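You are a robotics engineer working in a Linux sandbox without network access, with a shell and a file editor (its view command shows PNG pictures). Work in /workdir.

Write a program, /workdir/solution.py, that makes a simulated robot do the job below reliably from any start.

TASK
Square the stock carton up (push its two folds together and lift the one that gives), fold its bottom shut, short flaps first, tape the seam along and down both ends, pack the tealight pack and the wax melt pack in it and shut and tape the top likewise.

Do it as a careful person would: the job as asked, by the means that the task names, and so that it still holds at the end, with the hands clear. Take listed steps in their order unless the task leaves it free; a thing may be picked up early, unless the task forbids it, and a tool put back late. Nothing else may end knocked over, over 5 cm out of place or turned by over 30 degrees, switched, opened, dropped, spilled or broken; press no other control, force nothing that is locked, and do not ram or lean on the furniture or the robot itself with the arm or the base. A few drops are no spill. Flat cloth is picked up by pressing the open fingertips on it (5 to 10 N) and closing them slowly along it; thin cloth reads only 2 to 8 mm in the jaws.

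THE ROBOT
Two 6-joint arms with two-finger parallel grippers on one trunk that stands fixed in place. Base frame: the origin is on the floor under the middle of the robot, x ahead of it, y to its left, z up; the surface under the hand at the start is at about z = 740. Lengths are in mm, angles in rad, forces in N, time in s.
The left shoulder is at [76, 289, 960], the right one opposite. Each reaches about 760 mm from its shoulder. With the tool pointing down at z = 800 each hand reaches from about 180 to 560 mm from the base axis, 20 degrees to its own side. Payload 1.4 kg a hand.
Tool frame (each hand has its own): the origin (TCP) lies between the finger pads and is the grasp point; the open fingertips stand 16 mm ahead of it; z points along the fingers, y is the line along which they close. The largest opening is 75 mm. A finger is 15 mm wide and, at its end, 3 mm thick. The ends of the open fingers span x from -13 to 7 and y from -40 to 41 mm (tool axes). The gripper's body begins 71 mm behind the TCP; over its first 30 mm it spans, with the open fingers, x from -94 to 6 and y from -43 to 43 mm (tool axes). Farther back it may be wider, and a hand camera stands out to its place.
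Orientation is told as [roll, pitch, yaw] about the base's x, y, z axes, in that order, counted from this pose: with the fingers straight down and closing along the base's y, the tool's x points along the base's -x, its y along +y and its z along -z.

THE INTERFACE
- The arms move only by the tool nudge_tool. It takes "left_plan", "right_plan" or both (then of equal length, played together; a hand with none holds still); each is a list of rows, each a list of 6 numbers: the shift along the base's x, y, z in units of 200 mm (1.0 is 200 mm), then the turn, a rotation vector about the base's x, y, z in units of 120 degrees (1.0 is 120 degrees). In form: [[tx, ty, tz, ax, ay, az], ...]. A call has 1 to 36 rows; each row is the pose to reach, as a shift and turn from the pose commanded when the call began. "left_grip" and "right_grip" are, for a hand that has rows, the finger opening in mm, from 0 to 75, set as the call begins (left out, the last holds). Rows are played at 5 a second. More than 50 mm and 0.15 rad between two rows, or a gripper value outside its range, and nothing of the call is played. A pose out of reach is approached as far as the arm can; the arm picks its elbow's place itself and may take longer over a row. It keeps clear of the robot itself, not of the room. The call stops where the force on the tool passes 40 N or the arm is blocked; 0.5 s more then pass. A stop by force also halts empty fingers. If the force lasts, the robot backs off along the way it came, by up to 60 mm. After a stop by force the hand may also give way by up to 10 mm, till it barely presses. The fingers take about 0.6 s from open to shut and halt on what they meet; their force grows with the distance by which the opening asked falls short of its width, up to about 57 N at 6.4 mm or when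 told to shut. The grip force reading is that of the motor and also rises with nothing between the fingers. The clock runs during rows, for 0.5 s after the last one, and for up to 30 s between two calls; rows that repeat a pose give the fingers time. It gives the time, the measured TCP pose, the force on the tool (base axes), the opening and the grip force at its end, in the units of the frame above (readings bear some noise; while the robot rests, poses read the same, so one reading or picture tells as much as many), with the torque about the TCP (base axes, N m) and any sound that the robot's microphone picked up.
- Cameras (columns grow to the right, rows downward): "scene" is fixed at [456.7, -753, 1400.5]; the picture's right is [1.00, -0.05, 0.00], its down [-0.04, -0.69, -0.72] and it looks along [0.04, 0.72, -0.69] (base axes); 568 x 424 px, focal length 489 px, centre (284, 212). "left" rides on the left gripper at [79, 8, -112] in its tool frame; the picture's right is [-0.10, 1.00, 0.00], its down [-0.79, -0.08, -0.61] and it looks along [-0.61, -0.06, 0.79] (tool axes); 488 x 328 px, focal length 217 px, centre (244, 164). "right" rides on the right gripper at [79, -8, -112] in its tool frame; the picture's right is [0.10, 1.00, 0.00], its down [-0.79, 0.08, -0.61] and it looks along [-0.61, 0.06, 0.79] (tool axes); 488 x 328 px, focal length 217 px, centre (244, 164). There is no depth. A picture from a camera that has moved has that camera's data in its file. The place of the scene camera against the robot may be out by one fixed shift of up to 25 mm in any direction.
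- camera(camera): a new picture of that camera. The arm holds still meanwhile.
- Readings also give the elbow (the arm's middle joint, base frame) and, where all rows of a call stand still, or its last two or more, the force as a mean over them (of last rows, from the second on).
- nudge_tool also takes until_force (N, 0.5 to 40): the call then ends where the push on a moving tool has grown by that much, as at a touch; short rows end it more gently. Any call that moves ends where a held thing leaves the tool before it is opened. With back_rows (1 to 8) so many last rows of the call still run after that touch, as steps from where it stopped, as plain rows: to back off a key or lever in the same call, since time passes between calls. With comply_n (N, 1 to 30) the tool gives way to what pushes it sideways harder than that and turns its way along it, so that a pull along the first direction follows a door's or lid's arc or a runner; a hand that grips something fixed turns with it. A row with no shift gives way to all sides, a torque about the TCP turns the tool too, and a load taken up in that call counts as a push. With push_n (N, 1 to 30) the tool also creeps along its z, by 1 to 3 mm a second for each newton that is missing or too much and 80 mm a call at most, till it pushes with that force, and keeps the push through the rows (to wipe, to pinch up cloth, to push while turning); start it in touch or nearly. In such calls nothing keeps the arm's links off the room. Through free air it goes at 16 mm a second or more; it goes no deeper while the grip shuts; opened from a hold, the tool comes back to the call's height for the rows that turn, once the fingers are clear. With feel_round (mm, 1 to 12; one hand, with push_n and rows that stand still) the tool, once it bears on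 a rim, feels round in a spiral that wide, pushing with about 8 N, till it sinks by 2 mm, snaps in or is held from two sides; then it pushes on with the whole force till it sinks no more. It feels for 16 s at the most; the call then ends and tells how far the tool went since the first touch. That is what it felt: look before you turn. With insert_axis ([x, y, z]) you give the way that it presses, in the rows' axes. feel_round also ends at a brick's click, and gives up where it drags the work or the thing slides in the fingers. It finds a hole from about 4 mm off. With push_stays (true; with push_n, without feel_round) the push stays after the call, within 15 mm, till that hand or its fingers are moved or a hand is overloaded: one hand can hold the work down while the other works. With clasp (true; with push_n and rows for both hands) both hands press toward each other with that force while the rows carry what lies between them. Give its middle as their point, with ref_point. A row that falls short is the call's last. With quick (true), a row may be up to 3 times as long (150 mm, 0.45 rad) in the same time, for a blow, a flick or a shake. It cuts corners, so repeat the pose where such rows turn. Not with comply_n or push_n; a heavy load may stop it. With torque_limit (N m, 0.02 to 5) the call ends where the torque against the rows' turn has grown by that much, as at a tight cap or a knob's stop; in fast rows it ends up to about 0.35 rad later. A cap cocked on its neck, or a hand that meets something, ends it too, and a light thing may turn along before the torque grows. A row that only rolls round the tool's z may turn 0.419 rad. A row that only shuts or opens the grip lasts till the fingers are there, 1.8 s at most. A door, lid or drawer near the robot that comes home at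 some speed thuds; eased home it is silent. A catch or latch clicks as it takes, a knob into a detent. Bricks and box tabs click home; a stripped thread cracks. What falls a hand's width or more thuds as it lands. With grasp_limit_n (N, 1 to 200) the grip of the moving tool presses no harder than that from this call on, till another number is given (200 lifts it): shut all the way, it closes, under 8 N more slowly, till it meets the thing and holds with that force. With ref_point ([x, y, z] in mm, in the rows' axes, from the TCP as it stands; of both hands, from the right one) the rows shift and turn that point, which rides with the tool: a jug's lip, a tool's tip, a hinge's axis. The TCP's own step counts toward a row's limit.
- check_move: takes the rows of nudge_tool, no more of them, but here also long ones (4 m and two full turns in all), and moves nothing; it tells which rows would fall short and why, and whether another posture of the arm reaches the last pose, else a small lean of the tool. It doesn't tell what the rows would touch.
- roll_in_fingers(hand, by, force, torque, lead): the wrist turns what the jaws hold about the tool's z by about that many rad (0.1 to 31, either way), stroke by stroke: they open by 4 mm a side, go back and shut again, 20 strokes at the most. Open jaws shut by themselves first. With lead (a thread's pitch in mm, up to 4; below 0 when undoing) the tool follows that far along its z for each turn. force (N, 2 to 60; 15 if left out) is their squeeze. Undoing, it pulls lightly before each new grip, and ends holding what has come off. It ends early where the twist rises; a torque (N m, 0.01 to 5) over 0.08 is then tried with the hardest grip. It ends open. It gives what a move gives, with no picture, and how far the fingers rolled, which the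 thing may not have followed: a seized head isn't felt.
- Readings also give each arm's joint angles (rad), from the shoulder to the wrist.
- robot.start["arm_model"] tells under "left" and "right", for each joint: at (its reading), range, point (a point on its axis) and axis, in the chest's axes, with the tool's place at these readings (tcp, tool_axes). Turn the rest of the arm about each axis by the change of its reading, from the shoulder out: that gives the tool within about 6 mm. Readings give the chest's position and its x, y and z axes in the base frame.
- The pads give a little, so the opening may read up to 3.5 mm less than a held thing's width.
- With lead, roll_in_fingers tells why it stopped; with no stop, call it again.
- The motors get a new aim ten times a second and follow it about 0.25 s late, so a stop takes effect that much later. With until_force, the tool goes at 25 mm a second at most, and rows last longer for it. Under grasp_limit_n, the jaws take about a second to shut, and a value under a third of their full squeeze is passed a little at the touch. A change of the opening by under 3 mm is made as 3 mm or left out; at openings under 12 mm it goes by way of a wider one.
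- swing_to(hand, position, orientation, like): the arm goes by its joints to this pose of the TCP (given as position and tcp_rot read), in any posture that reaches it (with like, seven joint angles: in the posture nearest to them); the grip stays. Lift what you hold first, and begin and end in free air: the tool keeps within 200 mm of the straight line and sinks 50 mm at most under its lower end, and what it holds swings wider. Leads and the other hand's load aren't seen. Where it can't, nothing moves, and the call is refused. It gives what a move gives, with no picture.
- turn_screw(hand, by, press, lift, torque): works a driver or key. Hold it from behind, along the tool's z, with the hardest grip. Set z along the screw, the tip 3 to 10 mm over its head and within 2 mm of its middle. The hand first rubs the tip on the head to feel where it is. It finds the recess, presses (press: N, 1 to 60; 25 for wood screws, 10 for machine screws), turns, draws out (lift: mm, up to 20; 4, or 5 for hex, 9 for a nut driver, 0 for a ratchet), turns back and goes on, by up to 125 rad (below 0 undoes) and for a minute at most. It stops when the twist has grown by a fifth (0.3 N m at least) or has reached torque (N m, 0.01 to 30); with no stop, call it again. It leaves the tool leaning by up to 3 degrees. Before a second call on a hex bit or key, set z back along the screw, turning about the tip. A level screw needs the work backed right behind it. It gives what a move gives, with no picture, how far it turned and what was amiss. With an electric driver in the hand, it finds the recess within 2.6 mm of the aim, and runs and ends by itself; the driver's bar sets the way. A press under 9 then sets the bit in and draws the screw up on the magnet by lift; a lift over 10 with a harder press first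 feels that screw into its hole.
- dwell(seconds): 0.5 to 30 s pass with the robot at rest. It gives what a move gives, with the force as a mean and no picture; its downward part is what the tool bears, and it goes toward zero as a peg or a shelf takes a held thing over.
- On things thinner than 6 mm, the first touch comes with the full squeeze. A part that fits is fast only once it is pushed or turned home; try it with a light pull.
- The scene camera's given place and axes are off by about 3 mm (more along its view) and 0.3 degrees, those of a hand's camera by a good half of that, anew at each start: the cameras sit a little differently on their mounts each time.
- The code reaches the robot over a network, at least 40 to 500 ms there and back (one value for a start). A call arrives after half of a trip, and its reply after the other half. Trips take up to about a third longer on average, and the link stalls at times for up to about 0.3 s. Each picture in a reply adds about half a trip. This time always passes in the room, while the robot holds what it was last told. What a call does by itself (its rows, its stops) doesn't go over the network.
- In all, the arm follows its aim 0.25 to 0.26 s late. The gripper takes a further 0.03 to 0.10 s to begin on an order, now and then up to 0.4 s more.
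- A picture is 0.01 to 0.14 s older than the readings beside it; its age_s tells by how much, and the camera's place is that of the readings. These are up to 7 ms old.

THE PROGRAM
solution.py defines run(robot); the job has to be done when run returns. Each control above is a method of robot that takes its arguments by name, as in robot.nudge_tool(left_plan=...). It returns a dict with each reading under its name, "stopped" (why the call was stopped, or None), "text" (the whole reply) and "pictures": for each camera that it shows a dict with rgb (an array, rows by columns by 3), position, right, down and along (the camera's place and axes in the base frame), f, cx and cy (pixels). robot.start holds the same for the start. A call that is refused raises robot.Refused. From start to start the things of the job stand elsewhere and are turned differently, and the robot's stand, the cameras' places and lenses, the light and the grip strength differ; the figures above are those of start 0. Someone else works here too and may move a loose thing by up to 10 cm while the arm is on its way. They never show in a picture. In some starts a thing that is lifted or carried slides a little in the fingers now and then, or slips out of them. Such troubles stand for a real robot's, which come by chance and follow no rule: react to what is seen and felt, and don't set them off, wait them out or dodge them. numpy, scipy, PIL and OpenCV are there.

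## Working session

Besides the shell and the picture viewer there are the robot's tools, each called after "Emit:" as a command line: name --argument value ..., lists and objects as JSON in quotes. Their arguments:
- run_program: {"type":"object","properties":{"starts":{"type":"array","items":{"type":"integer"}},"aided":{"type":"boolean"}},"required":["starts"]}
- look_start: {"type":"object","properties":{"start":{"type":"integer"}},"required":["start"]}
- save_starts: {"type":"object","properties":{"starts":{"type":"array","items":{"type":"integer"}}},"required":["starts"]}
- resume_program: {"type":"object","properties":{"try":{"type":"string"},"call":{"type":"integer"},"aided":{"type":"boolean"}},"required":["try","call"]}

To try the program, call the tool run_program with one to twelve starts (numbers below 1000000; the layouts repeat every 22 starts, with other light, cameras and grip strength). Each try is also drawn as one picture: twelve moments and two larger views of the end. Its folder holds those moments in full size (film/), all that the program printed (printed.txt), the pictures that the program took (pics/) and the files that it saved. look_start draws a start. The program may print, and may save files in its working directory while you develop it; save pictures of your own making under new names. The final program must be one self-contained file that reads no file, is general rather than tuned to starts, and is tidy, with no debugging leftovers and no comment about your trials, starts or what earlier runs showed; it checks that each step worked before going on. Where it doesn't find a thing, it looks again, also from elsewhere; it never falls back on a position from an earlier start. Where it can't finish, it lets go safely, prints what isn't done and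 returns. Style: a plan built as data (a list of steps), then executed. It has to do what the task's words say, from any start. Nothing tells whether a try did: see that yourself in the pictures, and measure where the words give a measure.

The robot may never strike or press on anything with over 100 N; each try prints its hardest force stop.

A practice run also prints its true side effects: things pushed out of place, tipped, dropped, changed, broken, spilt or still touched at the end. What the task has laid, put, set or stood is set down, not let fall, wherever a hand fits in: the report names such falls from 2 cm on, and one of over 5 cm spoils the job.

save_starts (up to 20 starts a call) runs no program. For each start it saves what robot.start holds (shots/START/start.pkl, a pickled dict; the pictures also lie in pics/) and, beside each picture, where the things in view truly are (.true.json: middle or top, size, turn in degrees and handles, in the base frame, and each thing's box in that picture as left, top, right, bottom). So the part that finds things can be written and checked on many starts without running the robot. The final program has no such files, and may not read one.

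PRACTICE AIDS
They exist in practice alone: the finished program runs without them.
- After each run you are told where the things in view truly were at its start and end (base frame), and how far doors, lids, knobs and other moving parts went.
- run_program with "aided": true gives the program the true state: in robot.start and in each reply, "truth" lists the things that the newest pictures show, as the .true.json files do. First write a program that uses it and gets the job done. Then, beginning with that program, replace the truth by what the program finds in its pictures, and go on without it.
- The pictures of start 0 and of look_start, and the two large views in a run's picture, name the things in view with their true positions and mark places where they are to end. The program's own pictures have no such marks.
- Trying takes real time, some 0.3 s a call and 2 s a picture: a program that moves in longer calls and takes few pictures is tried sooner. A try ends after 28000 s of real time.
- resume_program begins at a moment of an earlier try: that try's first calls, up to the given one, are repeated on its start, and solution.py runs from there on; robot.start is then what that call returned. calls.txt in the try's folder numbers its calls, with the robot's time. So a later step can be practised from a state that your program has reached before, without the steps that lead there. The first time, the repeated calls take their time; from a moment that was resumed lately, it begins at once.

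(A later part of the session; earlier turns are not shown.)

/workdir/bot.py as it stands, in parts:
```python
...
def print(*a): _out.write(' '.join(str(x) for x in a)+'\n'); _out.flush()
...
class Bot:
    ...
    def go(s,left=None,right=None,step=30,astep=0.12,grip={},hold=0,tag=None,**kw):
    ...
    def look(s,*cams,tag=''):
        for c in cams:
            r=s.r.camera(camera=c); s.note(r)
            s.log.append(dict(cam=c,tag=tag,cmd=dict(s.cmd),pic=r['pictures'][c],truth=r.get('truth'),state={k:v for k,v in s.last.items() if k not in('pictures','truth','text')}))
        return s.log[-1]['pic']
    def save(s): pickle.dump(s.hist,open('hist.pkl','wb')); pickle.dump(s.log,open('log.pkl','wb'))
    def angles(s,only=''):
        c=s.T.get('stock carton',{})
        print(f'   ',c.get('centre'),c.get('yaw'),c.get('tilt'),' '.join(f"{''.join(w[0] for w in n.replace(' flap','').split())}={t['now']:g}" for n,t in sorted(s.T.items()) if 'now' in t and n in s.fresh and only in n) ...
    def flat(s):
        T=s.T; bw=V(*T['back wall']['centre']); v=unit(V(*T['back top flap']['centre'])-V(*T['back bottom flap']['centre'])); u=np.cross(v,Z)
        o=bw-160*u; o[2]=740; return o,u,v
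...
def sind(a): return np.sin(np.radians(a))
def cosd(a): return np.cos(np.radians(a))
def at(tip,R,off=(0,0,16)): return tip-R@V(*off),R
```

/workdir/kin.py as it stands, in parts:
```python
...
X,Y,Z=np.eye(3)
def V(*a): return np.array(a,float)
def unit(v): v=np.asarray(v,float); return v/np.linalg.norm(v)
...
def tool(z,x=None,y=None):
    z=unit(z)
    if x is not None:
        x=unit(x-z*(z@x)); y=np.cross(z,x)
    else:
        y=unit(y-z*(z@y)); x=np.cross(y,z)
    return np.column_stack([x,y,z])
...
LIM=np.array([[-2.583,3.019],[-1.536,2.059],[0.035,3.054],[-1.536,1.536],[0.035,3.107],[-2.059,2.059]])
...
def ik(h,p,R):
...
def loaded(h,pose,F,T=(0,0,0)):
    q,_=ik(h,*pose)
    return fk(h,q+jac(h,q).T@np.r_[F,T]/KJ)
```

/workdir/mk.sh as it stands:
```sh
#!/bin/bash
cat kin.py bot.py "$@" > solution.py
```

```bash
cd /workdir && ./last.sh | cut -c1-220
```

```text
/workdir/runs/009_start9
[above] t=4.7 | L (469,80,852) e(-2,5,0) F(-1,0,0) w0 | R (462,-370,855) e(-5,-2,2) F(-6,3,1) w0
[down] t=6.7 | L (475,65,758) e(3,2,8) F(-3,3,4) w0 | R (470,-364,757) e(3,-4,6) F(1,-0,2) w0
[5] t=8.3 | L (473,55,758) e(8,19,5) F(-2,7,5) w0 | R (465,-345,754) e(6,-21,-4) F(1,-5,1) w0
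[20] t=10.7 | L (470,52,760) e(19,68,-27) F(-6,21,5) w0 | R (463,-340,755) e(33,-81,-22) F(3,-20,0) w0
[F24] t=12.3 | L (469,50,760) e(23,80,-35) F(-5,26,4) w0 | R (462,-336,783) e(44,-96,-25) F(3,-25,-1) w0
    [474.0, -68.0, 750.0] -91.0 4 bw=178 lw=2
     est 3 D 380 f 24.9
[F26] t=13.7 | L (469,50,760) e(26,86,-40) F(-7,28,5) w0 | R (462,-335,787) e(48,-103,-28) F(3,-28,-1) w0
    [474.0, -68.0, 751.0] -91.0 5 bw=178 lw=2
     est 0 D 380 f 27.7
[F28] t=14.8 | L (468,50,761) e(29,92,-44) F(-6,29,6) w0 | R (461,-335,788) e(52,-110,-29) F(-4,-24,1) w0
    [474.0, -68.0, 752.0] -91.0 5 bw=178 lw=2
     est 14 D 377 f 24.3
[F30] t=16.4 | L (468,49,761) e(31,96,-48) F(-1,29,5) w0 | R (459,-330,812) e(59,-119,-28) F(1,-31,2) w0
    [473.0, -67.0, 758.0] -91.0 8 bw=178 lw=2
     est 7 D 379 f 30.7
[F32] t=17.6 | L (468,49,762) e(34,102,-52) F(0,31,4) w0 | R (461,-329,814) e(65,-125,-29) F(1,-33,3) w0
    [474.0, -67.0, 759.0] -91.0 9 bw=178 lw=2
     est 8 D 379 f 32.6
[F34] t=18.7 | L (467,48,762) e(37,107,-57) F(-3,34,6) w0 | R (460,-329,814) e(69,-131,-31) F(-1,-33,4) w0
    [474.0, -67.0, 759.0] -91.0 9 bw=178 lw=2
     est 11 D 378 f 33.1
[F36] t=20.0 | L (467,48,762) e(41,112,-62) F(-11,36,8) w0 | R (460,-328,814) e(74,-136,-35) F(-0,-36,3) w0
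    [474.0, -67.0, 759.0] -91.0 9 bw=178 lw=2
     est 8 D 379 f 35.8
[F36] t=21.2 | L (467,48,762) e(41,112,-62) F(-6,37,6) w0 | R (460,-328,814) e(74,-136,-35) F(1,-36,4) w0
    [474.0, -67.0, 759.0] -91.0 9 bw=178 lw=2
     est 8 D 379 f 35.9
[F36] t=22.3 | L (467,48,762) e(41,112,-62) F(-5,37,6) w0 | R (460,-328,814) e(74,-136,-35) F(2,-35,4) w0
    [474.0, -67.0, 759.0] -91.0 9 bw=178 lw=2
     est 10 D 379 f 35.1
[F36] t=23.5 | L (467,48,762) e(41,112,-62) F(-7,36,6) w0 | R (460,-328,814) e(74,-136,-35) F(0,-36,2) w0
    [474.0, -67.0, 759.0] -91.0 9 bw=178 lw=2
     est 10 D 379 f 35.5
[F36] t=24.6 | L (467,48,762) e(41,112,-62) F(-6,35,6) w0 | R (460,-328,814) e(74,-136,-35) F(1,-35,4) w0
    [474.0, -67.0, 759.0] -91.0 9 bw=178 lw=2
     est 10 D 378 f 35.1
[F36] t=25.8 | L (467,48,762) e(41,112,-62) F(-6,36,7) w0 | R (460,-328,814) e(74,-136,-35) F(1,-35,3) w0
    [474.0, -67.0, 759.0] -91.0 9 bw=178 lw=2
     est 10 D 379 f 35.2
[F36] t=27.0 | L (467,48,762) e(41,112,-62) F(-7,36,6) w0 | R (460,-328,814) e(74,-136,-35) F(1,-37,4) w0
    [474.0, -67.0, 759.0] -91.0 9 bw=178 lw=2
     est 5 D 380 f 37.0
[F36] t=28.1 | L (467,48,762) e(41,112,-62) F(-7,36,8) w0 | R (460,-328,814) e(74,-136,-35) F(1,-35,3) w0
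    [474.0, -67.0, 759.0] -91.0 9 bw=178 lw=2
     est 11 D 378 f 35.0
[F36] t=29.3 | L (467,48,762) e(41,112,-62) F(-5,36,6) w0 | R (460,-328,814) e(74,-136,-35) F(1,-35,3) w0
    [474.0, -67.0, 759.0] -91.0 9 bw=178 lw=2
     est 10 D 379 f 35.2
[F36] t=30.5 | L (467,48,762) e(41,112,-62) F(-6,37,6) w0 | R (460,-328,814) e(74,-136,-35) F(0,-35,3) w0
    [474.0, -67.0, 759.0] -91.0 9 bw=178 lw=2
     est 10 D 379 f 35.3
[F36] t=31.6 | L (467,48,762) e(41,112,-62) F(-6,36,6) w0 | R (460,-328,814) e(74,-136,-35) F(0,-36,3) w0
    [474.0, -67.0, 759.0] -91.0 9 bw=178 lw=2
     est 9 D 379 f 35.9
[F36] t=32.8 | L (467,48,762) e(41,112,-62) F(-7,35,6) w0 | R (460,-328,814) e(74,-136,-35) F(0,-35,3) w0
    [474.0, -67.0, 759.0] -91.0 9 bw=178 lw=2
     est 12 D 378 f 34.6
[F36] t=34.0 | L (467,48,762) e(41,112,-62) F(-6,35,7) w0 | R (460,-328,814) e(74,-136,-35) F(1,-35,3) w0
    [474.0, -67.0, 759.0] -91.0 9 bw=178 lw=2
     est 11 D 378 f 35.2
[F36] t=35.1 | L (467,48,762) e(41,112,-62) F(-6,35,6) w0 | R (460,-328,814) e(74,-136,-35) F(0,-35,4) w0
    [474.0, -67.0, 759.0] -91.0 9 bw=178 lw=2
     est 10 D 379 f 35.5
[F36] t=36.3 | L (467,48,762) e(41,112,-62) F(-6,36,6) w0 | R (460,-328,814) e(74,-136,-35) F(1,-35,4) w0
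    [474.0, -67.0, 759.0] -91.0 9 bw=178 lw=2
     est 10 D 379 f 35.3
[F36] t=37.5 | L (467,48,762) e(41,112,-62) F(-6,36,6) w0 | R (460,-328,814) e(74,-136,-35) F(1,-35,3) w0
    [474.0, -67.0, 759.0] -91.0 9 bw=178 lw=2
     est 11 D 378 f 35.0
[F36] t=38.6 | L (467,48,762) e(41,112,-62) F(-7,36,7) w0 | R (460,-328,814) e(74,-136,-35) F(1,-35,3) w0
    [474.0, -67.0, 759.0] -91.0 9 bw=178 lw=2
     est 11 D 378 f 35.1
[F36] t=39.8 | L (467,48,762) e(41,112,-62) F(-6,36,6) w0 | R (460,-328,814) e(74,-136,-35) F(1,-35,3) w0
    [474.0, -67.0, 759.0] -91.0 9 bw=178 lw=2
     est 11 D 378 f 34.8
[F36] t=40.9 | L (467,48,762) e(41,112,-62) F(-6,36,7) w0 | R (460,-328,814) e(74,-136,-35) F(0,-36,4) w0
    [474.0, -67.0, 759.0] -91.0 9 bw=178 lw=2
     est 10 D 379 f 35.6
[F36] t=42.1 | L (467,48,762) e(41,112,-62) F(-6,36,5) w0 | R (460,-328,814) e(74,-136,-35) F(1,-36,3) w0
    [474.0, -67.0, 759.0] -91.0 9 bw=178 lw=2
     est 9 D 379 f 35.9
[F36] t=43.2 | L (467,48,762) e(41,112,-62) F(-5,36,6) w0 | R (460,-328,814) e(74,-136,-35) F(-0,-36,4) w0
    [474.0, -67.0, 759.0] -91.0 9 bw=178 lw=2
     est 9 D 379 f 35.8
[F36] t=44.4 | L (467,48,762) e(41,112,-62) F(-6,36,6) w0 | R (460,-328,814) e(74,-136,-35) F(1,-36,3) w0
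    [474.0, -67.0, 759.0] -91.0 9 bw=178 lw=2
     est 8 D 379 f 36.1
[F36] t=45.6 | L (467,48,762) e(41,112,-62) F(-7,36,6) w0 | R (460,-328,814) e(74,-136,-35) F(2,-36,4) w0
    [474.0, -67.0, 759.0] -91.0 9 bw=178 lw=2
     est 9 D 379 f 35.7
[F36] t=46.7 | L (467,48,762) e(41,112,-62) F(-6,37,6) w0 | R (460,-328,814) e(74,-136,-35) F(1,-36,4) w0
    [474.0, -67.0, 759.0] -91.0 9 bw=178 lw=2
     est 9 D 379 f 36.0
[F36] t=47.9 | L (467,48,762) e(41,112,-62) F(-6,36,6) w0 | R (460,-328,814) e(74,-136,-35) F(1,-35,4) w0
    [474.0, -67.0, 759.0] -91.0 9 bw=178 lw=2
     est 10 D 378 f 35.3
[F36] t=49.0 | L (467,48,762) e(41,112,-62) F(-7,37,6) w0 | R (460,-328,814) e(74,-136,-35) F(0,-36,3) w0
    [474.0, -67.0, 759.0] -91.0 9 bw=178 lw=2
     est 9 D 379 f 36.0
[F36] t=50.2 | L (467,48,762) e(41,112,-62) F(-6,37,6) w0 | R (460,-328,814) e(74,-136,-35) F(0,-35,4) w0
    [474.0, -67.0, 759.0] -91.0 9 bw=178 lw=2
     est 10 D 379 f 35.5
[F36] t=51.3 | L (467,48,762) e(41,112,-62) F(-6,35,7) w0 | R (460,-328,814) e(74,-136,-35) F(1,-36,3) w0
    [474.0, -67.0, 759.0] -91.0 9 bw=178 lw=2
     est 9 D 379 f 35.7
[F36] t=52.5 | L (467,48,762) e(41,112,-62) F(-7,36,7) w0 | R (460,-328,814) e(74,-136,-35) F(1,-36,4) w0
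    [474.0, -67.0, 759.0] -91.0 9 bw=178 lw=2
     est 8 D 379 f 36.3
[F36] t=53.6 | L (467,48,762) e(41,112,-62) F(-7,36,6) w0 | R (460,-328,814) e(74,-136,-35) F(1,-35,4) w0
    [474.0, -67.0, 759.0] -91.0 9 bw=178 lw=2
     est 10 D 379 f 35.4
[F36] t=54.8 | L (467,48,762) e(41,112,-62) F(-5,36,6) w0 | R (460,-328,814) e(74,-136,-35) F(0,-35,4) w0
    [474.0, -67.0, 759.0] -91.0 9 bw=178 lw=2
     est 11 D 378 f 35.0
[F36] t=56.0 | L (467,48,762) e(41,112,-62) F(-5,35,6) w0 | R (460,-328,814) e(74,-136,-35) F(2,-35,3) w0
    [474.0, -67.0, 759.0] -91.0 9 bw=178 lw=2
     est 10 D 379 f 35.4
[F36] t=57.1 | L (467,48,762) e(41,112,-62) F(-6,35,6) w0 | R (460,-328,814) e(74,-136,-35) F(1,-36,4) w0
    [474.0, -67.0, 759.0] -91.0 9 bw=178 lw=2
     est 9 D 379 f 35.9
[F36] t=58.3 | L (467,48,762) e(41,112,-62) F(-5,37,7) w0 | R (460,-328,814) e(74,-136,-35) F(-0,-35,3) w0
    [474.0, -67.0, 759.0] -91.0 9 bw=178 lw=2
     est 11 D 378 f 35.0
[back] t=62.1 | L (469,40,758) e(3,-1,7) F(-5,1,3) w0 | R (444,-119,884) e(-11,-26,-2) F(-5,-7,2) w0
[back] t=64.1 | L (471,42,758) e(4,-7,12) F(0,-1,2) w0 | R (459,-146,903) e(-1,-3,-3) F(4,2,1) w0
[back] t=65.7 | L (472,43,757) e(4,-12,15) F(-2,-2,2) w0 | R (462,-180,910) e(-1,0,-3) F(4,4,0) w0
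[away] t=67.3 | L (469,99,774) e(-2,-2,-8) F(1,-1,-2) w0 | R (466,-228,932) e(3,2,-1) F(4,2,1) w0
    [462.0, -93.0, 742.0] -97.0 0 bw=96.7 lw=83.3 rw=83.3
```

View /workdir/runs/009_start9/film.png

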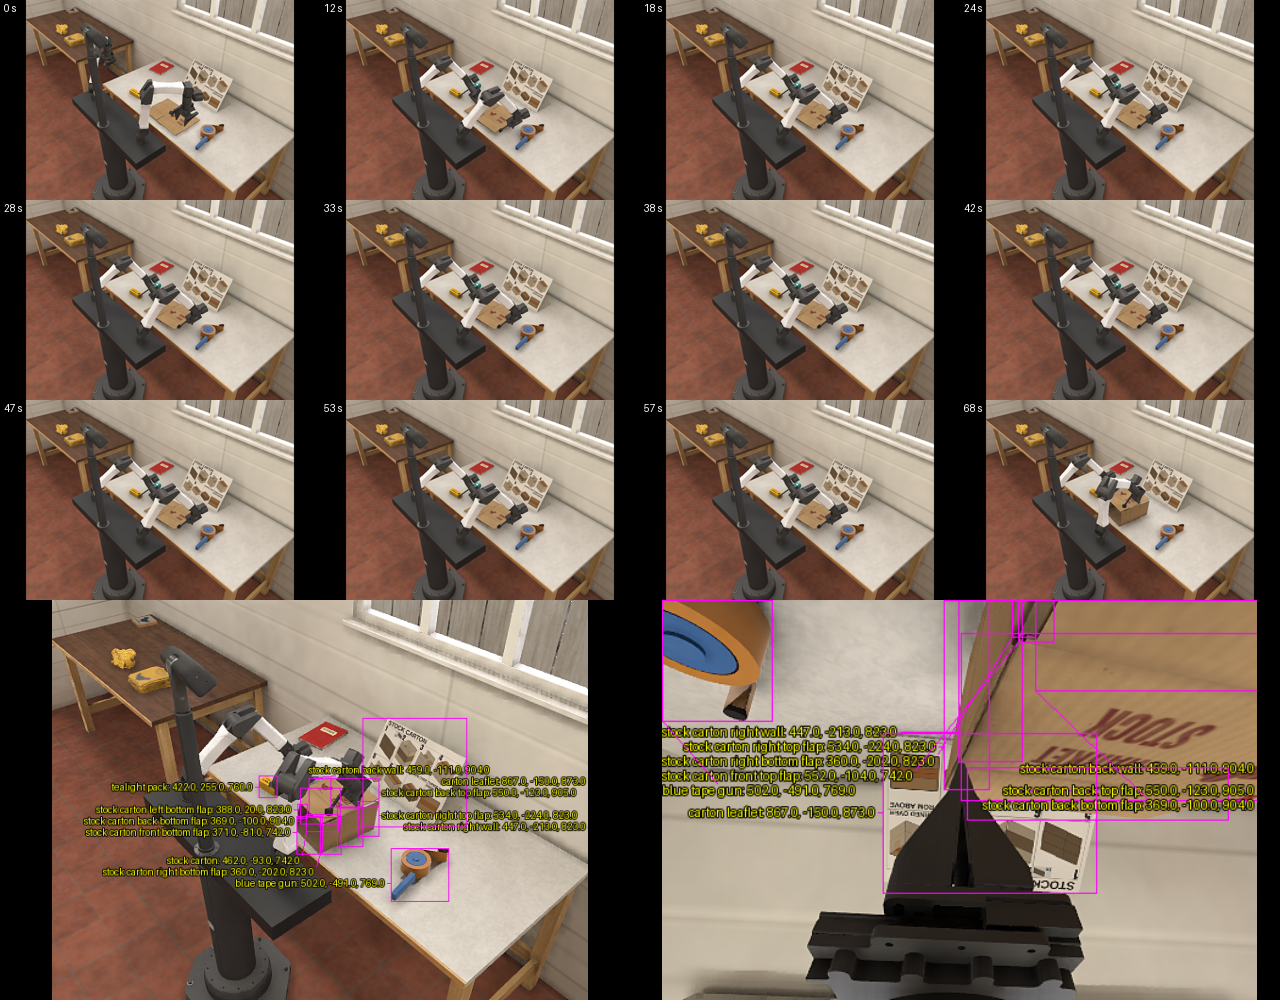

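```bash
cd /workdir
cat > e2.py <<'E'
def run(robot):
    b=Bot(robot); b.look('scene','left','right')
    o,u,v=b.flat()
    RL=tool(0.9*u+0.15*v-Z,x=-v)
    def RR(phi): return tool(-np.tan(np.radians(phi))*u+0.3*v-Z,x=-v)
    pl=o-110*u; pr=o+270*u
    b.go(left=at(pl-25*u+100*Z,RL),right=at(pr+20*u+100*Z,RR(0)),grip={'left':0,'right':0})
    b.go(left=at(pl-12*u-2*Z,RL),right=at(pr+15*u-2*Z,RR(0)),step=15)
    def push(th,F,phi):
        d=cosd(th)*u+sind(th)*Z; B=pl+383*d-4*Z
        b.go(left=loaded('left',at(pl,RL),F*(d@u)*u-2*Z),right=loaded('right',at(B,RR(phi)),-F*d),tag=f'th{th} F{F} phi{phi}',step=10,hold=1)
        b.look('scene'); b.angles('wall')
        return b.T['left wall']['now']
    push(0,5,0); push(0,12,0)
    for th,F,phi in [(3,15,0),(5,18,-3),(5,21,-3),(5,24,-3),(5,27,-3),(5,30,-3),(5,33,-3),(5,36,-3),(10,33,-8),(15,33,-13),(20,33,-18)]:
        if push(th,F,phi)>60: break
    b.save()
E
./mk.sh e2.py; python dry.py 9
```

```text
Traceback (most recent call last):
  File "/workdir/dry.py", line 25, in <module>
    try: runpy.run_path('/workdir/solution.py')['run'](f)
         ~~~~~~~~~~~~~~~~~~~~~~~~~~~~~~~~~~~~~~~~~~~~~^^^
  File "/workdir/solution.py", line 154, in run
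    push(0,5,0); push(0,12,0)
    ~~~~^^^^^^^
  File "/workdir/solution.py", line 153, in push
    return b.T['left wall']['now']
           ~~~^^^^^^^^^^^^^
KeyError: 'left wall'
```

Emit:
run_program --starts '[9]' --aided true

```text
start 9: the program ran to its end; ended at 29 s after 31 calls; force stops 0; side effects: none; picture: runs/010_start9/film.png
truly, at the start (base frame, mm): stock carton middle [473.0, -70.0, 742.0], turned -90.0 degrees; tealight pack middle [422.0, 255.0, 760.0], turned 95.0 degrees; stock carton inside top [428.0, -70.0, 823.0], turned -90.0 degrees; wax melt pack middle [617.0, 223.0, 758.0], turned -167.0 degrees; blue tape gun middle [502.0, -491.0, 769.0], turned 10.0 degrees; stock carton back bottom flap middle [382.0, -230.0, 751.0], turned to 0.0 degrees (shut 90.0, open 0.0); stock carton back wall middle [473.0, -230.0, 751.0], turned to 178.0 degrees (shut 90.0, open 0.0); stock carton back top flap middle [564.0, -230.0, 751.0], turned to 0.0 degrees (shut 90.0, open 0.0)
truly, at the end (base frame, mm): stock carton middle [447.0, -96.0, 742.0], turned -98.0 degrees; tealight pack middle [422.0, 255.0, 760.0], turned 95.0 degrees; stock carton inside top [403.0, -90.0, 823.0], turned -98.0 degrees; stock carton left wall middle [451.0, -66.0, 748.0], turned to 2.0 degrees (shut 90.0, open 0.0); stock carton left bottom flap middle [365.0, -54.0, 748.0], turned to 0.0 degrees (shut 90.0, open 0.0); stock carton front bottom flap middle [357.0, -84.0, 742.0], turned to 0.3 degrees (shut 90.0, open 0.0); stock carton left top flap middle [538.0, -77.0, 748.0], turned to 0.0 degrees (shut 90.0, open 0.0); stock carton front top flap middle [538.0, -108.0, 742.0], turned to 0.3 degrees (shut 90.0, open 0.0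); stock carton back wall middle [427.0, -254.0, 751.0], turned to 178.0 degrees (shut 90.0, open 0.0); stock carton back bottom flap middle [336.0, -242.0, 751.0], turned to 0.1 degrees (shut 90.0, open 0.0); stock carton back top flap middle [517.0, -266.0, 751.0], turned to 0.1 degrees (shut 90.0, open 0.0); blue tape gun middle [502.0, -491.0, 769.0], turned 10.0 degrees; carton leaflet middle [867.0, -150.0, 873.0], turned -90.0 degrees
truly, parts that move: stock carton back bottom flap turns from 90 (shut) to 0 (open) degrees: 0 at the start, 0 to 0.1 on the way, 0.1 at the end; stock carton back wall turns from 90 (shut) to 0 (open) degrees: 178 at the start, 170.4 to 178 on the way, 178 at the end; stock carton back top flap turns from 90 (shut) to 0 (open) degrees: 0 at the start, 0 to 0.1 on the way, 0.1 at the end; stock carton left wall turns from 90 (shut) to 0 (open) degrees: 2 at the start, 2 to 9.6 on the way, 2 at the end; stock carton left bottom flap turns from 90 (shut) to 0 (open) degrees: 0 at the start, 0 to 0 on the way, 0 at the end; stock carton left top flap turns from 90 (shut) to 0 (open) degrees: 0 at the start, 0 to 0 on the way, 0 at the end; stock carton front bottom flap turns from 90 (shut) to 0 (open) degrees: 0 at the start, 0 to 0.3 on the way, 0.3 at the end; stock carton front top flap turns from 90 (shut) to 0 (open) degrees: 0 at the start, 0 to 0.6 on the way, 0.3 at the end
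```

```bash
cd /workdir && ./last.sh | cut -c1-220
```

```text
/workdir/runs/010_start9
[th0 F5 phi0] t=8.3 | L (472,54,758) e(7,18,5) F(-6,7,6) w0 | R (472,-340,757) e(6,-23,7) F(-2,-4,3) w0
    [473.0, -69.0, 742.0] -90.0 0 bw=178 lw=2
[th0 F12 phi0] t=10.0 | L (471,53,759) e(11,42,-10) F(-6,13,6) w0 | R (472,-338,757) e(12,-55,6) F(3,-12,3) w0
    [473.0, -69.0, 742.0] -90.0 0 bw=178 lw=2
[th3 F15 phi0] t=11.6 | L (471,52,759) e(14,52,-16) F(-4,17,5) w0 | R (465,-336,764) e(10,-69,-7) F(1,-15,-2) w0
    [471.0, -69.0, 744.0] -91.0 1 bw=178 lw=2
[th5 F18 phi-3] t=12.9 | L (470,51,760) e(17,61,-22) F(-7,20,5) w0 | R (462,-334,775) e(10,-83,-8) F(-1,-18,-1) w0
    [470.0, -69.0, 747.0] -92.0 2 bw=178 lw=2
[th5 F21 phi-3] t=14.4 | L (470,50,760) e(20,71,-28) F(-3,23,4) w0 | R (463,-333,776) e(14,-97,-8) F(2,-21,-1) w0
    [470.0, -69.0, 747.0] -92.0 2 bw=178 lw=2
[th5 F24 phi-3] t=15.7 | L (469,50,760) e(23,79,-35) F(-1,24,6) w0 | R (462,-332,776) e(18,-110,-10) F(1,-24,-1) w0
    [470.0, -69.0, 747.0] -92.0 3 bw=178 lw=2
[th5 F27 phi-3] t=17.1 | L (469,49,760) e(27,88,-42) F(-3,27,5) w0 | R (461,-330,776) e(22,-122,-12) F(0,-27,-0) w0
    [470.0, -69.0, 742.0] -92.0 0 bw=171.5 lw=8.5
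[th5 F30 phi-3] t=18.5 | L (468,48,761) e(32,96,-49) F(-4,30,4) w0 | R (460,-329,777) e(26,-134,-14) F(-2,-28,1) w0
    [470.0, -69.0, 742.0] -92.0 0 bw=170.9 lw=9.1
[th5 F33 phi-3] t=19.8 | L (468,47,761) e(37,104,-56) F(-4,33,5) w0 | R (460,-328,779) e(31,-146,-16) F(-1,-32,2) w0
    [470.0, -69.0, 742.0] -92.0 0 bw=170.4 lw=9.6
[stopped stopped in row 3 (right hand): the arm was blocked; the commanded pose is now the measured one] t=21.3 | L (473,52,759) e(48,117,-65) F(1,1,-0) w0 | R (459,-334,782) e(37,-165,-16) F(-2,-0,1) w0
    [466.0, -72.0, 743.0] -93.0 1 bw=178 lw=2
[th10 F33 phi-8] t=25.6 | L (428,-58,822) e(-3,-2,5) F(-5,3,2) w0 | R (428,-173,807) e(-3,3,-8) F(-2,-1,-1) w0
    [447.0, -96.0, 742.0] -98.0 0 bw=178 lw=2
[th15 F33 phi-13] t=27.2 | L (429,-57,820) e(-4,-3,6) F(-4,2,2) w0 | R (432,-162,824) e(-4,6,-10) F(1,-1,-2) w0
    [447.0, -96.0, 742.0] -98.0 0 bw=178 lw=2
[th20 F33 phi-18] t=28.8 | L (430,-57,820) e(-5,-5,7) F(-5,2,2) w0 | R (438,-150,843) e(-3,7,-10) F(-2,-2,-2) w0
    [447.0, -96.0, 742.0] -98.0 0 bw=178 lw=2
```

```bash
cd /workdir
cat > e2.py <<'E'
def run(robot):
    b=Bot(robot); b.look('scene','left','right')
    o,u,v=b.flat()
    RL=tool(1.1*u+0.15*v-Z,x=-v)
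    def RR(phi): return tool(-np.tan(np.radians(phi))*u+0.35*v-Z,x=-v)
    pl=o-110*u; pr=o+270*u
    b.go(left=at(pl-25*u+100*Z,RL),right=at(pr+20*u+100*Z,RR(0)),grip={'left':0,'right':0})
    b.go(left=at(pl-12*u-2*Z,RL),right=at(pr+15*u-2*Z,RR(0)),step=15)
    def fold(a): return pl+(222+160*cosd(a))*u+160*sind(a)*Z
    def push(a,F,hold=1):
        B=fold(a); d=unit(B-pl); th=np.degrees(np.arcsin(d[2])); phi=max(-th,-20)
        ok=b.go(left=loaded('left',at(pl,RL),F*(d@u)*u-2*Z),right=loaded('right',at(B-4*Z,RR(phi)),-F*d),tag=f'a{a} F{F} phi{phi:.0f}',step=10,hold=hold)
        b.look('scene'); b.angles('wall')
        if not ok: b.save(); raise RuntimeError
    push(0,5); push(0,12)
    for a,F in [(6,18),(10,22),(10,25),(10,28),(20,28),(20,25),(20,22),(20,19),(20,16),(20,13),(20,10),(20,25),(30,25),(45,22),(60,18),(75,15),(90,12),(105,11),(120,10),(132,10),(120,6),(105,3),(90,0),(75,0),(60,0)]:
        push(a,F)
    b.save()
E
./mk.sh e2.py; python dry.py 9
```

```text
dry ok
```

Emit:
run_program --starts '[9]' --aided true

```text
start 9: the program ran to its end; ended at 52 s after 59 calls; force stops 0; side effects: wk carton back is still touched; picture: runs/011_start9/film.png
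truly, at the start (base frame, mm): stock carton middle [473.0, -70.0, 742.0], turned -90.0 degrees; tealight pack middle [422.0, 255.0, 760.0], turned 95.0 degrees; stock carton inside top [428.0, -70.0, 823.0], turned -90.0 degrees; wax melt pack middle [617.0, 223.0, 758.0], turned -167.0 degrees; blue tape gun middle [502.0, -491.0, 769.0], turned 10.0 degrees; stock carton back bottom flap middle [382.0, -230.0, 751.0], turned to 0.0 degrees (shut 90.0, open 0.0); stock carton back wall middle [473.0, -230.0, 751.0], turned to 178.0 degrees (shut 90.0, open 0.0); stock carton back top flap middle [564.0, -230.0, 751.0], turned to 0.0 degrees (shut 90.0, open 0.0)
truly, at the end (base frame, mm): stock carton middle [460.0, -175.0, 745.0], turned -97.0 degrees; tealight pack middle [422.0, 255.0, 760.0], turned 95.0 degrees; stock carton back wall middle [472.0, -166.0, 908.0], turned to 86.2 degrees (shut 90.0, open 0.0); stock carton right wall middle [452.0, -281.0, 827.0], turned to 93.8 degrees (shut 90.0, open 0.0); stock carton back top flap middle [562.0, -178.0, 903.0], turned to -1.1 degrees (shut 90.0, open 0.0); stock carton left wall middle [481.0, -60.0, 826.0], turned to 93.8 degrees (shut 90.0, open 0.0); stock carton right top flap middle [538.0, -293.0, 821.0], turned to 0.2 degrees (shut 90.0, open 0.0); stock carton left bottom flap middle [394.0, -48.0, 832.0], turned to 0.0 degrees (shut 90.0, open 0.0); stock carton back bottom flap middle [382.0, -154.0, 914.0], turned to 0.0 degrees (shut 90.0, open 0.0); stock carton right bottom flap middle [365.0, -270.0, 832.0], turned to -0.0 degrees (shut 90.0, open 0.0); stock carton left top flap middle [567.0, -72.0, 821.0], turned to 1.2 degrees (shut 90.0, open 0.0); stock carton front top flap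 middle [551.0, -187.0, 742.0], turned to 3.6 degrees (shut 90.0, open 0.0); stock carton front bottom flap middle [370.0, -163.0, 751.0], turned to 1.2 degrees (shut 90.0, open 0.0); blue tape gun middle [502.0, -491.0, 769.0], turned 10.0 degrees; carton leaflet middle [867.0, -150.0, 873.0], turned -90.0 degrees
truly, parts that move: stock carton back bottom flap turns from 90 (shut) to 0 (open) degrees: 0 at the start, 0 to 0 on the way, 0 at the end; stock carton back wall turns from 90 (shut) to 0 (open) degrees: 178 at the start, 45 to 178 on the way, 86.2 at the end; stock carton back top flap turns from 90 (shut) to 0 (open) degrees: 0 at the start, -1.1 to 0 on the way, -1.1 at the end; stock carton left wall turns from 90 (shut) to 0 (open) degrees: 2 at the start, 2 to 135 on the way, 93.8 at the end; stock carton left bottom flap turns from 90 (shut) to 0 (open) degrees: 0 at the start, 0 to 0 on the way, 0 at the end; stock carton left top flap turns from 90 (shut) to 0 (open) degrees: 0 at the start, 0 to 4.1 on the way, 1.2 at the end; stock carton front bottom flap turns from 90 (shut) to 0 (open) degrees: 0 at the start, 0 to 1.3 on the way, 1.2 at the end; stock carton front top flap turns from 90 (shut) to 0 (open) degrees: 0 at the start, 0 to 3.6 on the way, 3.6 at the end
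```

```bash
cd /workdir && ./last.sh | cut -c1-220 | paste - - | sed 's/w0//g'
```

```text
/workdir/runs/011_start9	[a0 F5 phi-0] t=8.1 | L (473,55,758) e(8,17,7) F(-6,7,6)  | R (471,-341,757) e(6,-24,7) F(2,-5,2) 
    [473.0, -70.0, 742.0] -90.0 0 bw=178 lw=2	[a0 F12 phi-0] t=9.8 | L (472,54,758) e(13,38,-6) F(-5,13,5)  | R (471,-338,757) e(12,-57,6) F(-1,-13,2) 
    [473.0, -70.0, 742.0] -90.0 0 bw=178 lw=2	[a6 F18 phi-3] t=11.6 | L (471,52,759) e(19,55,-18) F(-9,19,5)  | R (467,-336,761) e(15,-85,-7) F(2,-19,-2) 
    [472.0, -70.0, 743.0] -91.0 1 bw=178 lw=2	[a10 F22 phi-4] t=13.1 | L (470,51,759) e(23,66,-26) F(-4,23,6)  | R (465,-334,769) e(17,-104,-9) F(1,-23,-2) 
    [471.0, -70.0, 746.0] -91.0 2 bw=178 lw=2	[a10 F25 phi-4] t=14.5 | L (470,51,760) e(27,74,-32) F(-6,25,5)  | R (465,-332,770) e(22,-117,-10) F(1,-25,-2) 
    [472.0, -70.0, 742.0] -91.0 0 bw=173.7 lw=6.3	[a10 F28 phi-4] t=15.8 | L (470,50,760) e(32,82,-37) F(-2,28,6)  | R (465,-331,772) e(27,-129,-10) F(0,-28,-1) 
    [472.0, -70.0, 742.0] -91.0 0 bw=172.7 lw=7.3	[a20 F28 phi-8] t=17.4 | L (470,50,760) e(32,81,-37) F(-2,28,5)  | R (465,-324,802) e(24,-130,1) F(1,-29,2) 
    [472.0, -70.0, 742.0] -91.0 0 bw=161.6 lw=18.4	[a20 F25 phi-8] t=18.8 | L (471,51,760) e(28,74,-31) F(-6,25,5)  | R (464,-325,802) e(19,-117,2) F(0,-24,4) 
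    [472.0, -70.0, 742.0] -91.0 0 bw=161.6 lw=18.4	[a20 F22 phi-8] t=20.1 | L (471,51,760) e(24,66,-25) F(-4,23,5)  | R (464,-326,803) e(14,-104,4) F(1,-22,5) 
    [472.0, -70.0, 742.0] -91.0 0 bw=161.4 lw=18.6	[a20 F19 phi-8] t=21.5 | L (472,52,759) e(21,57,-19) F(-5,20,6)  | R (464,-327,803) e(10,-91,5) F(3,-18,2) 
    [472.0, -70.0, 742.0] -91.0 0 bw=161.4 lw=18.6	[a20 F16 phi-8] t=22.9 | L (473,52,759) e(18,49,-13) F(-0,16,4)  | R (464,-328,803) e(7,-77,5) F(1,-18,2) 
    [472.0, -70.0, 742.0] -91.0 0 bw=161.4 lw=18.6	[a20 F13 phi-8] t=24.2 | L (473,53,759) e(16,40,-8) F(-4,15,5)  | R (464,-329,803) e(4,-64,5) F(-1,-12,1) 
    [472.0, -70.0, 742.0] -91.0 0 bw=161.4 lw=18.6	[a20 F10 phi-8] t=25.6 | L (474,54,758) e(14,31,-2) F(-2,12,4)  | R (464,-330,804) e(1,-50,4) F(-0,-10,1) 
    [472.0, -70.0, 742.0] -91.0 0 bw=161.3 lw=18.7	[a20 F25 phi-8] t=28.2 | L (471,50,760) e(28,73,-31) F(-2,26,4)  | R (464,-325,803) e(19,-118,3) F(0,-24,6) 
    [472.0, -70.0, 742.0] -91.0 0 bw=161.3 lw=18.7	[a30 F25 phi-13] t=29.7 | L (471,50,760) e(28,72,-30) F(-4,25,5)  | R (465,-311,833) e(16,-116,15) F(-2,-24,9) 
    [472.0, -70.0, 742.0] -91.0 0 bw=149.4 lw=30.6	[a45 F22 phi-19] t=31.3 | L (472,51,759) e(24,63,-24) F(-6,20,5)  | R (466,-275,876) e(6,-93,34) F(-7,-18,14) 
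    [473.0, -70.0, 742.0] -91.0 0 bw=128.4 lw=51.6	[a60 F18 phi-20] t=32.9 | L (473,52,759) e(19,50,-15) F(-4,17,5)  | R (467,-227,905) e(3,-58,40) F(-5,-9,14) 
    [473.0, -71.0, 743.0] -91.0 1 bw=107.3 lw=72.7 rw=72.7	[a75 F15 phi-20] t=34.4 | L (461,24,761) e(3,11,-5) F(-1,4,1)  | R (457,-167,881) e(-8,-22,0) F(-4,-6,-2) 
    [461.0, -105.0, 746.0] -90.0 2 bw=66.7 lw=113.3 rw=113.3	[a90 F12 phi-20] t=36.0 | L (467,34,759) e(6,11,-1) F(-1,4,1)  | R (457,-148,888) e(-9,-29,1) F(-7,-9,-1) 
    [463.0, -95.0, 747.0] -93.0 2 bw=66 lw=114 rw=114	[a105 F11 phi-20] t=37.7 | L (469,38,758) e(7,10,0) F(-2,3,1)  | R (459,-106,889) e(-6,-23,9) F(-5,-5,2) 
    [446.0, -107.0, 752.0] -98.0 5 bw=45 lw=135 rw=135	[a120 F10 phi-20] t=39.5 | L (469,38,758) e(6,7,3) F(1,2,0)  | R (462,-88,889) e(-2,-37,24) F(-6,-11,5) 
    [445.0, -108.0, 751.0] -98.0 5 bw=45 lw=135 rw=135	[a132 F10 phi-20] t=41.3 | L (469,38,758) e(6,6,3) F(0,3,-1)  | R (463,-85,887) e(-0,-61,43) F(-6,-14,10) 
    [445.0, -107.0, 751.0] -98.0 5 bw=45 lw=135 rw=135	[a120 F6 phi-20] t=43.4 | L (470,39,757) e(5,-2,8) F(1,0,1)  | R (463,-88,889) e(-3,-19,15) F(2,3,6) 
    [445.0, -107.0, 751.0] -98.0 5 bw=45 lw=135 rw=135	[a105 F3 phi-20] t=45.6 | L (471,41,757) e(5,-7,12) F(-0,-2,2)  | R (467,-118,895) e(-1,3,-2) F(8,6,3) 
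    [446.0, -124.0, 742.0] -98.0 0 bw=53.8 lw=126.2 rw=126.2	[a90 F0 phi-20] t=47.8 | L (472,42,757) e(4,-13,15) F(-0,-4,1)  | R (469,-170,910) e(1,6,-0) F(2,2,1) 
    [452.0, -150.0, 742.0] -98.0 0 bw=64.5 lw=115.5 rw=115.5	[a75 F0 phi-20] t=49.7 | L (472,42,757) e(4,-13,15) F(-1,-2,2)  | R (475,-210,915) e(7,9,10) F(5,4,6) 
    [460.0, -175.0, 742.0] -97.0 0 bw=70 lw=110 rw=110	[a60 F0 phi-20] t=51.7 | L (472,42,756) e(4,-13,15) F(-0,-2,2)  | R (478,-253,924) e(10,4,35) F(-0,3,13) 
    [460.0, -175.0, 745.0] -97.0 4 bw=86.1 lw=94 rw=94	
```

```bash
cd /workdir
cat > /tmp/r1.py <<'E'
import sys; sys.path.insert(0,'/workdir')
from kin import *
np.set_printoptions(precision=2,suppress=True,linewidth=200)
sind=lambda a:np.sin(np.radians(a)); cosd=lambda a:np.cos(np.radians(a))
# roll: right hand, phase ph: 0=down tilt, 90=forward tilt
for half,cy in((113,0),(84,0),(113,-50),(84,-50)):
  for cx in(430,480):
    for gam in(25,35):
      for sx in(1,-1):
        out=[]
        for ph in(-20,0,30,60,90,110):
          m=[]
          for h,g in(('right',1),('left',-1)):
            t=-cosd(ph)*Z+sind(ph)*X; z=g*Y*cosd(gam)+t*sind(gam); R=tool(z,x=sx*t)
            for zz in(823,900):
              p=V(cx,cy-g*half,zz)-16*z
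              m.append(min(ik(h,p,R)[1],ik(h,*loaded(h,(p,R),7*g*Y))[1]))
          out.append(min(m))
        print(half,cy,cx,gam,sx,np.array(out))
E
python /tmp/r1.py
```

```text
113 0 430 25 1 [ 0.3   0.34  0.4   0.17 -0.6  -0.9 ]
113 0 430 25 -1 [ 0.38  0.38  0.38  0.39 -0.27 -0.64]
113 0 430 35 1 [ 0.31  0.51  0.61  0.16 -0.7  -0.98]
113 0 430 35 -1 [ 0.41  0.43  0.43  0.36 -0.4  -0.76]
113 0 480 25 1 [ 0.22  0.34  0.39  0.37 -0.38 -0.7 ]
113 0 480 25 -1 [ 0.34  0.38  0.38  0.39 -0.08 -0.45]
113 0 480 35 1 [ 0.1   0.5   0.59  0.35 -0.46 -0.78]
113 0 480 35 -1 [ 0.24  0.44  0.44  0.46 -0.2  -0.57]
84 0 430 25 1 [ 0.3   0.37  0.47  0.12 -0.57 -0.84]
84 0 430 25 -1 [ 0.29  0.29  0.32  0.33 -0.26 -0.59]
84 0 430 35 1 [ 0.42  0.53  0.65  0.14 -0.65 -0.92]
84 0 430 35 -1 [ 0.31  0.3   0.32  0.3  -0.39 -0.72]
84 0 480 25 1 [ 0.3   0.36  0.45  0.31 -0.36 -0.65]
84 0 480 25 -1 [ 0.32  0.31  0.34  0.4  -0.07 -0.4 ]
84 0 480 35 1 [ 0.2   0.52  0.65  0.32 -0.43 -0.73]
84 0 480 35 -1 [ 0.33  0.32  0.34  0.4  -0.19 -0.53]
113 -50 430 25 1 [ 0.12  0.32  0.31  0.1  -0.62 -1.02]
113 -50 430 25 -1 [ 0.16  0.16  0.23  0.27 -0.26 -0.78]
113 -50 430 35 1 [ 0.12  0.48  0.51  0.14 -0.74 -1.08]
113 -50 430 35 -1 [ 0.21  0.2   0.25  0.27 -0.39 -0.85]
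113 -50 480 25 1 [-0.07  0.32  0.31  0.29 -0.39 -0.8 ]
113 -50 480 25 -1 [ 0.07  0.2   0.26  0.28 -0.07 -0.56]
113 -50 480 35 1 [-0.09  0.48  0.5   0.31 -0.49 -0.86]
113 -50 480 35 -1 [ 0.06  0.24  0.27  0.36 -0.19 -0.64]
84 -50 430 25 1 [ 0.28  0.33  0.36  0.09 -0.62 -0.95]
84 -50 430 25 -1 [-0.03  0.01  0.12  0.25 -0.27 -0.69]
84 -50 430 35 1 [ 0.23  0.49  0.56  0.15 -0.72 -1.02]
84 -50 430 35 -1 [ 0.08  0.08  0.16  0.25 -0.4  -0.8 ]
84 -50 480 25 1 [ 0.1   0.33  0.35  0.27 -0.39 -0.74]
84 -50 480 25 -1 [ 0.03  0.06  0.16  0.31 -0.08 -0.49]
84 -50 480 35 1 [ 0.02  0.49  0.55  0.32 -0.48 -0.81]
84 -50 480 35 -1 [ 0.13  0.13  0.19  0.32 -0.2  -0.59]
```

```bash
cd /workdir && cat > /tmp/r2.py <<'E'
import sys; sys.path.insert(0,'/workdir')
from kin import *
np.set_printoptions(precision=2,suppress=True,linewidth=200)
sind=lambda a:np.sin(np.radians(a)); cosd=lambda a:np.cos(np.radians(a))
def hand(roller,t,lam,beta,gx=-60):
    x=-cosd(lam)*Z-sind(lam)*t; y=-t*cosd(lam)+Z*sind(lam); z=np.cross(x,y)
    p=roller+(gx-141.5)*x+(-17+50.5)*y
    return p,tool(sind(beta)*x-cosd(beta)*z,x=-cosd(beta)*x-sind(beta)*z)
for beta in(40,50):
 for c in(V(430,0,0),V(430,-80,0)):
  for az in(-15,0,15,30):
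    t=-V(cosd(az),sind(az),0)
    out=[]
    for top in(925,848):
      for s,dz,lam in((-126,-55,0),(-126,12,0),(-126,12,15),(0,12,25),(126,12,30),(126,12,60),(126,-55,65),(126,-55,25)):
        q,m=ik('right',*hand(c+s*t+(top+dz)*Z,t,lam,beta)); 
        k=np.argmin(np.minimum(q-LIM[:,0],LIM[:,1]-q)); out.append('%5.2f/%d'%(m,k))
    print(beta,c[:2],az,' '.join(out))
E
python /tmp/r2.py
```

```text
40 [430.   0.] -15 -0.19/5 -0.26/5 -0.18/5 -0.32/5 -0.55/5 -0.32/5 -0.25/5 -0.57/5 -0.19/5 -0.19/5 -0.18/5 -0.32/5 -0.55/5 -0.32/5 -0.25/5 -0.57/5
40 [430.   0.] 0 -0.51/3 -0.84/3 -0.08/5 -0.03/5 -0.23/5 -0.09/5 -0.03/5 -0.23/5 -0.21/5 -0.47/3  0.08/5 -0.03/5 -0.23/5 -0.09/5 -0.12/2 -0.23/5
40 [430.   0.] 15 -1.10/3 -1.40/3 -0.60/3  0.34/5  0.26/5  0.26/5 -0.02/2  0.27/5 -0.82/3 -1.06/3 -0.21/3  0.34/5  0.26/5  0.03/2 -0.33/2  0.27/5
40 [430.   0.] 30 -1.61/3 -1.89/3 -1.11/3  0.08/3  0.14/3  0.30/4  0.24/4  0.33/3 -1.36/3 -1.57/3 -0.75/3  0.41/3  0.44/3  0.30/4  0.16/2  0.59/4
40 [430. -80.] -15  0.01/5 -0.27/3  0.00/5 -0.15/5 -0.43/5 -0.33/5 -0.28/5 -0.43/5  0.01/5  0.01/5  0.00/5 -0.15/5 -0.43/5 -0.33/5 -0.28/5 -0.43/5
40 [430. -80.] 0 -0.49/3 -0.82/3 -0.05/3  0.21/5  0.03/5 -0.02/5 -0.05/1  0.05/5 -0.18/3 -0.44/3  0.29/5  0.21/5  0.03/5 -0.02/5 -1.00/1  0.05/5
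40 [430. -80.] 15 -1.02/3 -1.32/3 -0.55/3  0.30/3  0.24/3  0.28/3  0.21/2  0.43/3 -0.73/3 -0.97/3 -0.15/3  0.61/3  0.53/3  0.23/2 -0.07/2  0.60/4
40 [430. -80.] 30 -1.45/3 -1.73/3 -1.01/3 -0.22/3 -0.30/3 -0.40/3 -0.09/3 -0.06/3 -1.19/3 -1.41/3 -0.65/3  0.12/3  0.00/3 -0.05/3  0.30/3  0.25/3
50 [430.   0.] -15 -0.17/5 -0.55/5 -0.15/5 -0.33/5 -0.63/5 -0.58/5 -0.54/5 -0.62/5 -0.14/5 -0.14/5 -0.15/5 -0.33/5 -0.63/5 -0.58/5 -0.54/5 -0.62/5
50 [430.   0.] 0 -0.72/3 -1.07/3 -0.27/3 -0.03/5 -0.27/5 -0.24/5 -0.20/5 -0.26/5 -0.39/3 -0.67/3  0.10/5 -0.03/5 -0.27/5 -0.24/5 -0.20/5 -0.26/5
50 [430.   0.] 15 -1.22/3 -1.55/3 -0.70/3  0.31/5  0.21/5  0.17/5  0.03/2  0.22/5 -0.92/3 -1.18/3 -0.28/3  0.31/5  0.21/5  0.09/2 -0.28/1  0.22/5
50 [430.   0.] 30 -1.66/3 -1.96/3 -1.13/3  0.12/3  0.21/3  0.41/4  0.24/2  0.39/3 -1.37/3 -1.62/3 -0.73/3  0.46/3  0.51/3  0.30/2 -0.02/2  0.70/3
50 [430. -80.] -15 -0.14/3 -0.52/3  0.02/5 -0.16/5 -0.50/5 -0.63/5 -0.64/5 -0.48/5  0.04/5 -0.09/3  0.02/5 -0.16/5 -0.50/5 -0.63/5 -0.64/5 -0.48/5
50 [430. -80.] 0 -0.64/3 -1.00/3 -0.19/3  0.19/5 -0.03/5 -0.24/5 -0.27/5 -0.00/5 -0.31/3 -0.59/3  0.27/5  0.19/5 -0.03/5 -0.24/5 -0.27/5 -0.00/5
50 [430. -80.] 15 -1.09/3 -1.42/3 -0.60/3  0.30/3  0.27/3  0.39/1  0.20/2  0.45/3 -0.78/3 -1.05/3 -0.17/3  0.58/5  0.55/3  0.22/2 -0.10/2  0.64/2
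50 [430. -80.] 30 -1.46/3 -1.78/3 -0.99/3 -0.09/3 -0.17/3 -0.32/3 -0.04/3  0.07/3 -1.17/3 -1.42/3 -0.59/3  0.25/3  0.14/3  0.03/3  0.39/3  0.38/3
```

```bash
cd /workdir && cat > /tmp/r2.py <<'E'
import sys; sys.path.insert(0,'/workdir')
from kin import *
np.set_printoptions(precision=2,suppress=True,linewidth=200)
sind=lambda a:np.sin(np.radians(a)); cosd=lambda a:np.cos(np.radians(a))
def hand(roller,t,lam,beta,rev,gx=-55):
    x=-cosd(lam)*Z-sind(lam)*t; y=-t*cosd(lam)+Z*sind(lam); z=np.cross(x,y)
    p=roller+(gx-141.5)*x+(-17+50.5)*y
    return p,tool(sind(beta)*x-cosd(beta)*z,x=rev*(cosd(beta)*x+sind(beta)*z))
for rev in(1,-1):
 for beta in(-30,0,20,40):
  res=[]
  for cx in(400,440,480,520):
   for cy in(-160,-80,0,80):
    for az in range(-120,121,15):
     t=-V(cosd(az),sind(az),0); c=V(cx,cy,0); m=9
     for top in(925,848):
      for s,dz,lam in((-126,-55,0),(-126,12,0),(0,12,25),(126,12,30),(126,12,60),(126,-55,65),(126,-55,25)):
        m=min(m,ik('right',*hand(c+s*t+(top+dz)*Z,t,lam,beta,rev))[1])
     res.append((round(m,2),cx,cy,az))
  res.sort(reverse=True); print(rev,beta,[tuple(float(x) for x in r) for r in res[:5]])
  print('      az0',[tuple(float(x) for x in r) for r in res if r[3]==0][:2],'az-90',[tuple(float(x) for x in r) for r in res if r[3]==-90][:2])
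E
python /tmp/r2.py | sed 's/\.0,/,/g;s/\.0)/)/g'
```

```text
1 -30 [(-0.14, 520, 80, -45), (-0.24, 520, 80, -60), (-0.24, 480, 80, -45), (-0.31, 520, 80, -30), (-0.34, 520, 0, -60)]
      az0 [(-0.9, 480, 80, 0), (-0.91, 520, 80, 0)] az-90 [(-0.6, 520, 0, -90), (-0.65, 520, -80, -90)]
1 0 [(0.59, 520, 0, -60), (0.56, 520, 80, -45), (0.53, 480, 80, -45), (0.53, 480, 0, -60), (0.52, 440, 80, -45)]
      az0 [(-0.38, 440, 80, 0), (-0.41, 400, 80, 0)] az-90 [(0.45, 520, -160, -90), (0.37, 480, -160, -90)]
1 20 [(0.55, 400, 0, -30), (0.54, 520, -160, -60), (0.54, 480, -80, -45), (0.51, 480, 0, -45), (0.49, 520, -80, -60)]
      az0 [(-0.47, 400, 0, 0), (-0.53, 400, -80, 0)] az-90 [(-0.2, 440, -160, -90), (-0.24, 480, -160, -90)]
1 40 [(0.25, 440, -160, -60), (0.25, 400, -80, -45), (0.24, 400, -160, -45), (0.12, 480, -160, -60), (0.07, 400, -160, -60)]
      az0 [(-0.95, 400, -80, 0), (-0.96, 400, -160, 0)] az-90 [(-1.4, 400, -160, -90), (-1.49, 440, -160, -90)]
-1 -30 [(-0.73, 480, 80, -90), (-0.77, 520, 80, -90), (-0.79, 440, 0, -45), (-0.81, 480, 0, -45), (-0.81, 400, 0, -45)]
      az0 [(-0.94, 480, 80, 0), (-1.03, 440, 80, 0)] az-90 [(-0.73, 480, 80, -90), (-0.77, 520, 80, -90)]
-1 0 [(-1.08, 520, 80, 0), (-1.08, 520, 80, -15), (-1.08, 520, 80, -30), (-1.08, 520, 80, -45), (-1.08, 520, 80, -60)]
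      az0 [(-1.08, 520, 80, 0), (-1.08, 520, 0, 0)] az-90 [(-1.08, 520, 80, -90), (-1.08, 520, 0, -90)]
-1 20 [(-0.45, 520, 0, -15), (-0.45, 520, -160, -30), (-0.45, 440, 80, 0), (-0.46, 520, -80, -15), (-0.46, 400, 80, 0)]
      az0 [(-0.45, 440, 80, 0), (-0.46, 400, 80, 0)] az-90 [(-0.96, 400, -80, -90), (-1.05, 520, 0, -90)]
-1 40 [(-0.4, 440, -80, -15), (-0.46, 440, -160, -15), (-0.47, 480, -160, -30), (-0.51, 400, -80, -15), (-0.54, 520, -160, -30)]
      az0 [(-0.56, 400, 0, 0), (-0.67, 400, -80, 0)] az-90 [(-1.01, 400, -160, -90), (-1.03, 440, -160, -90)]
```

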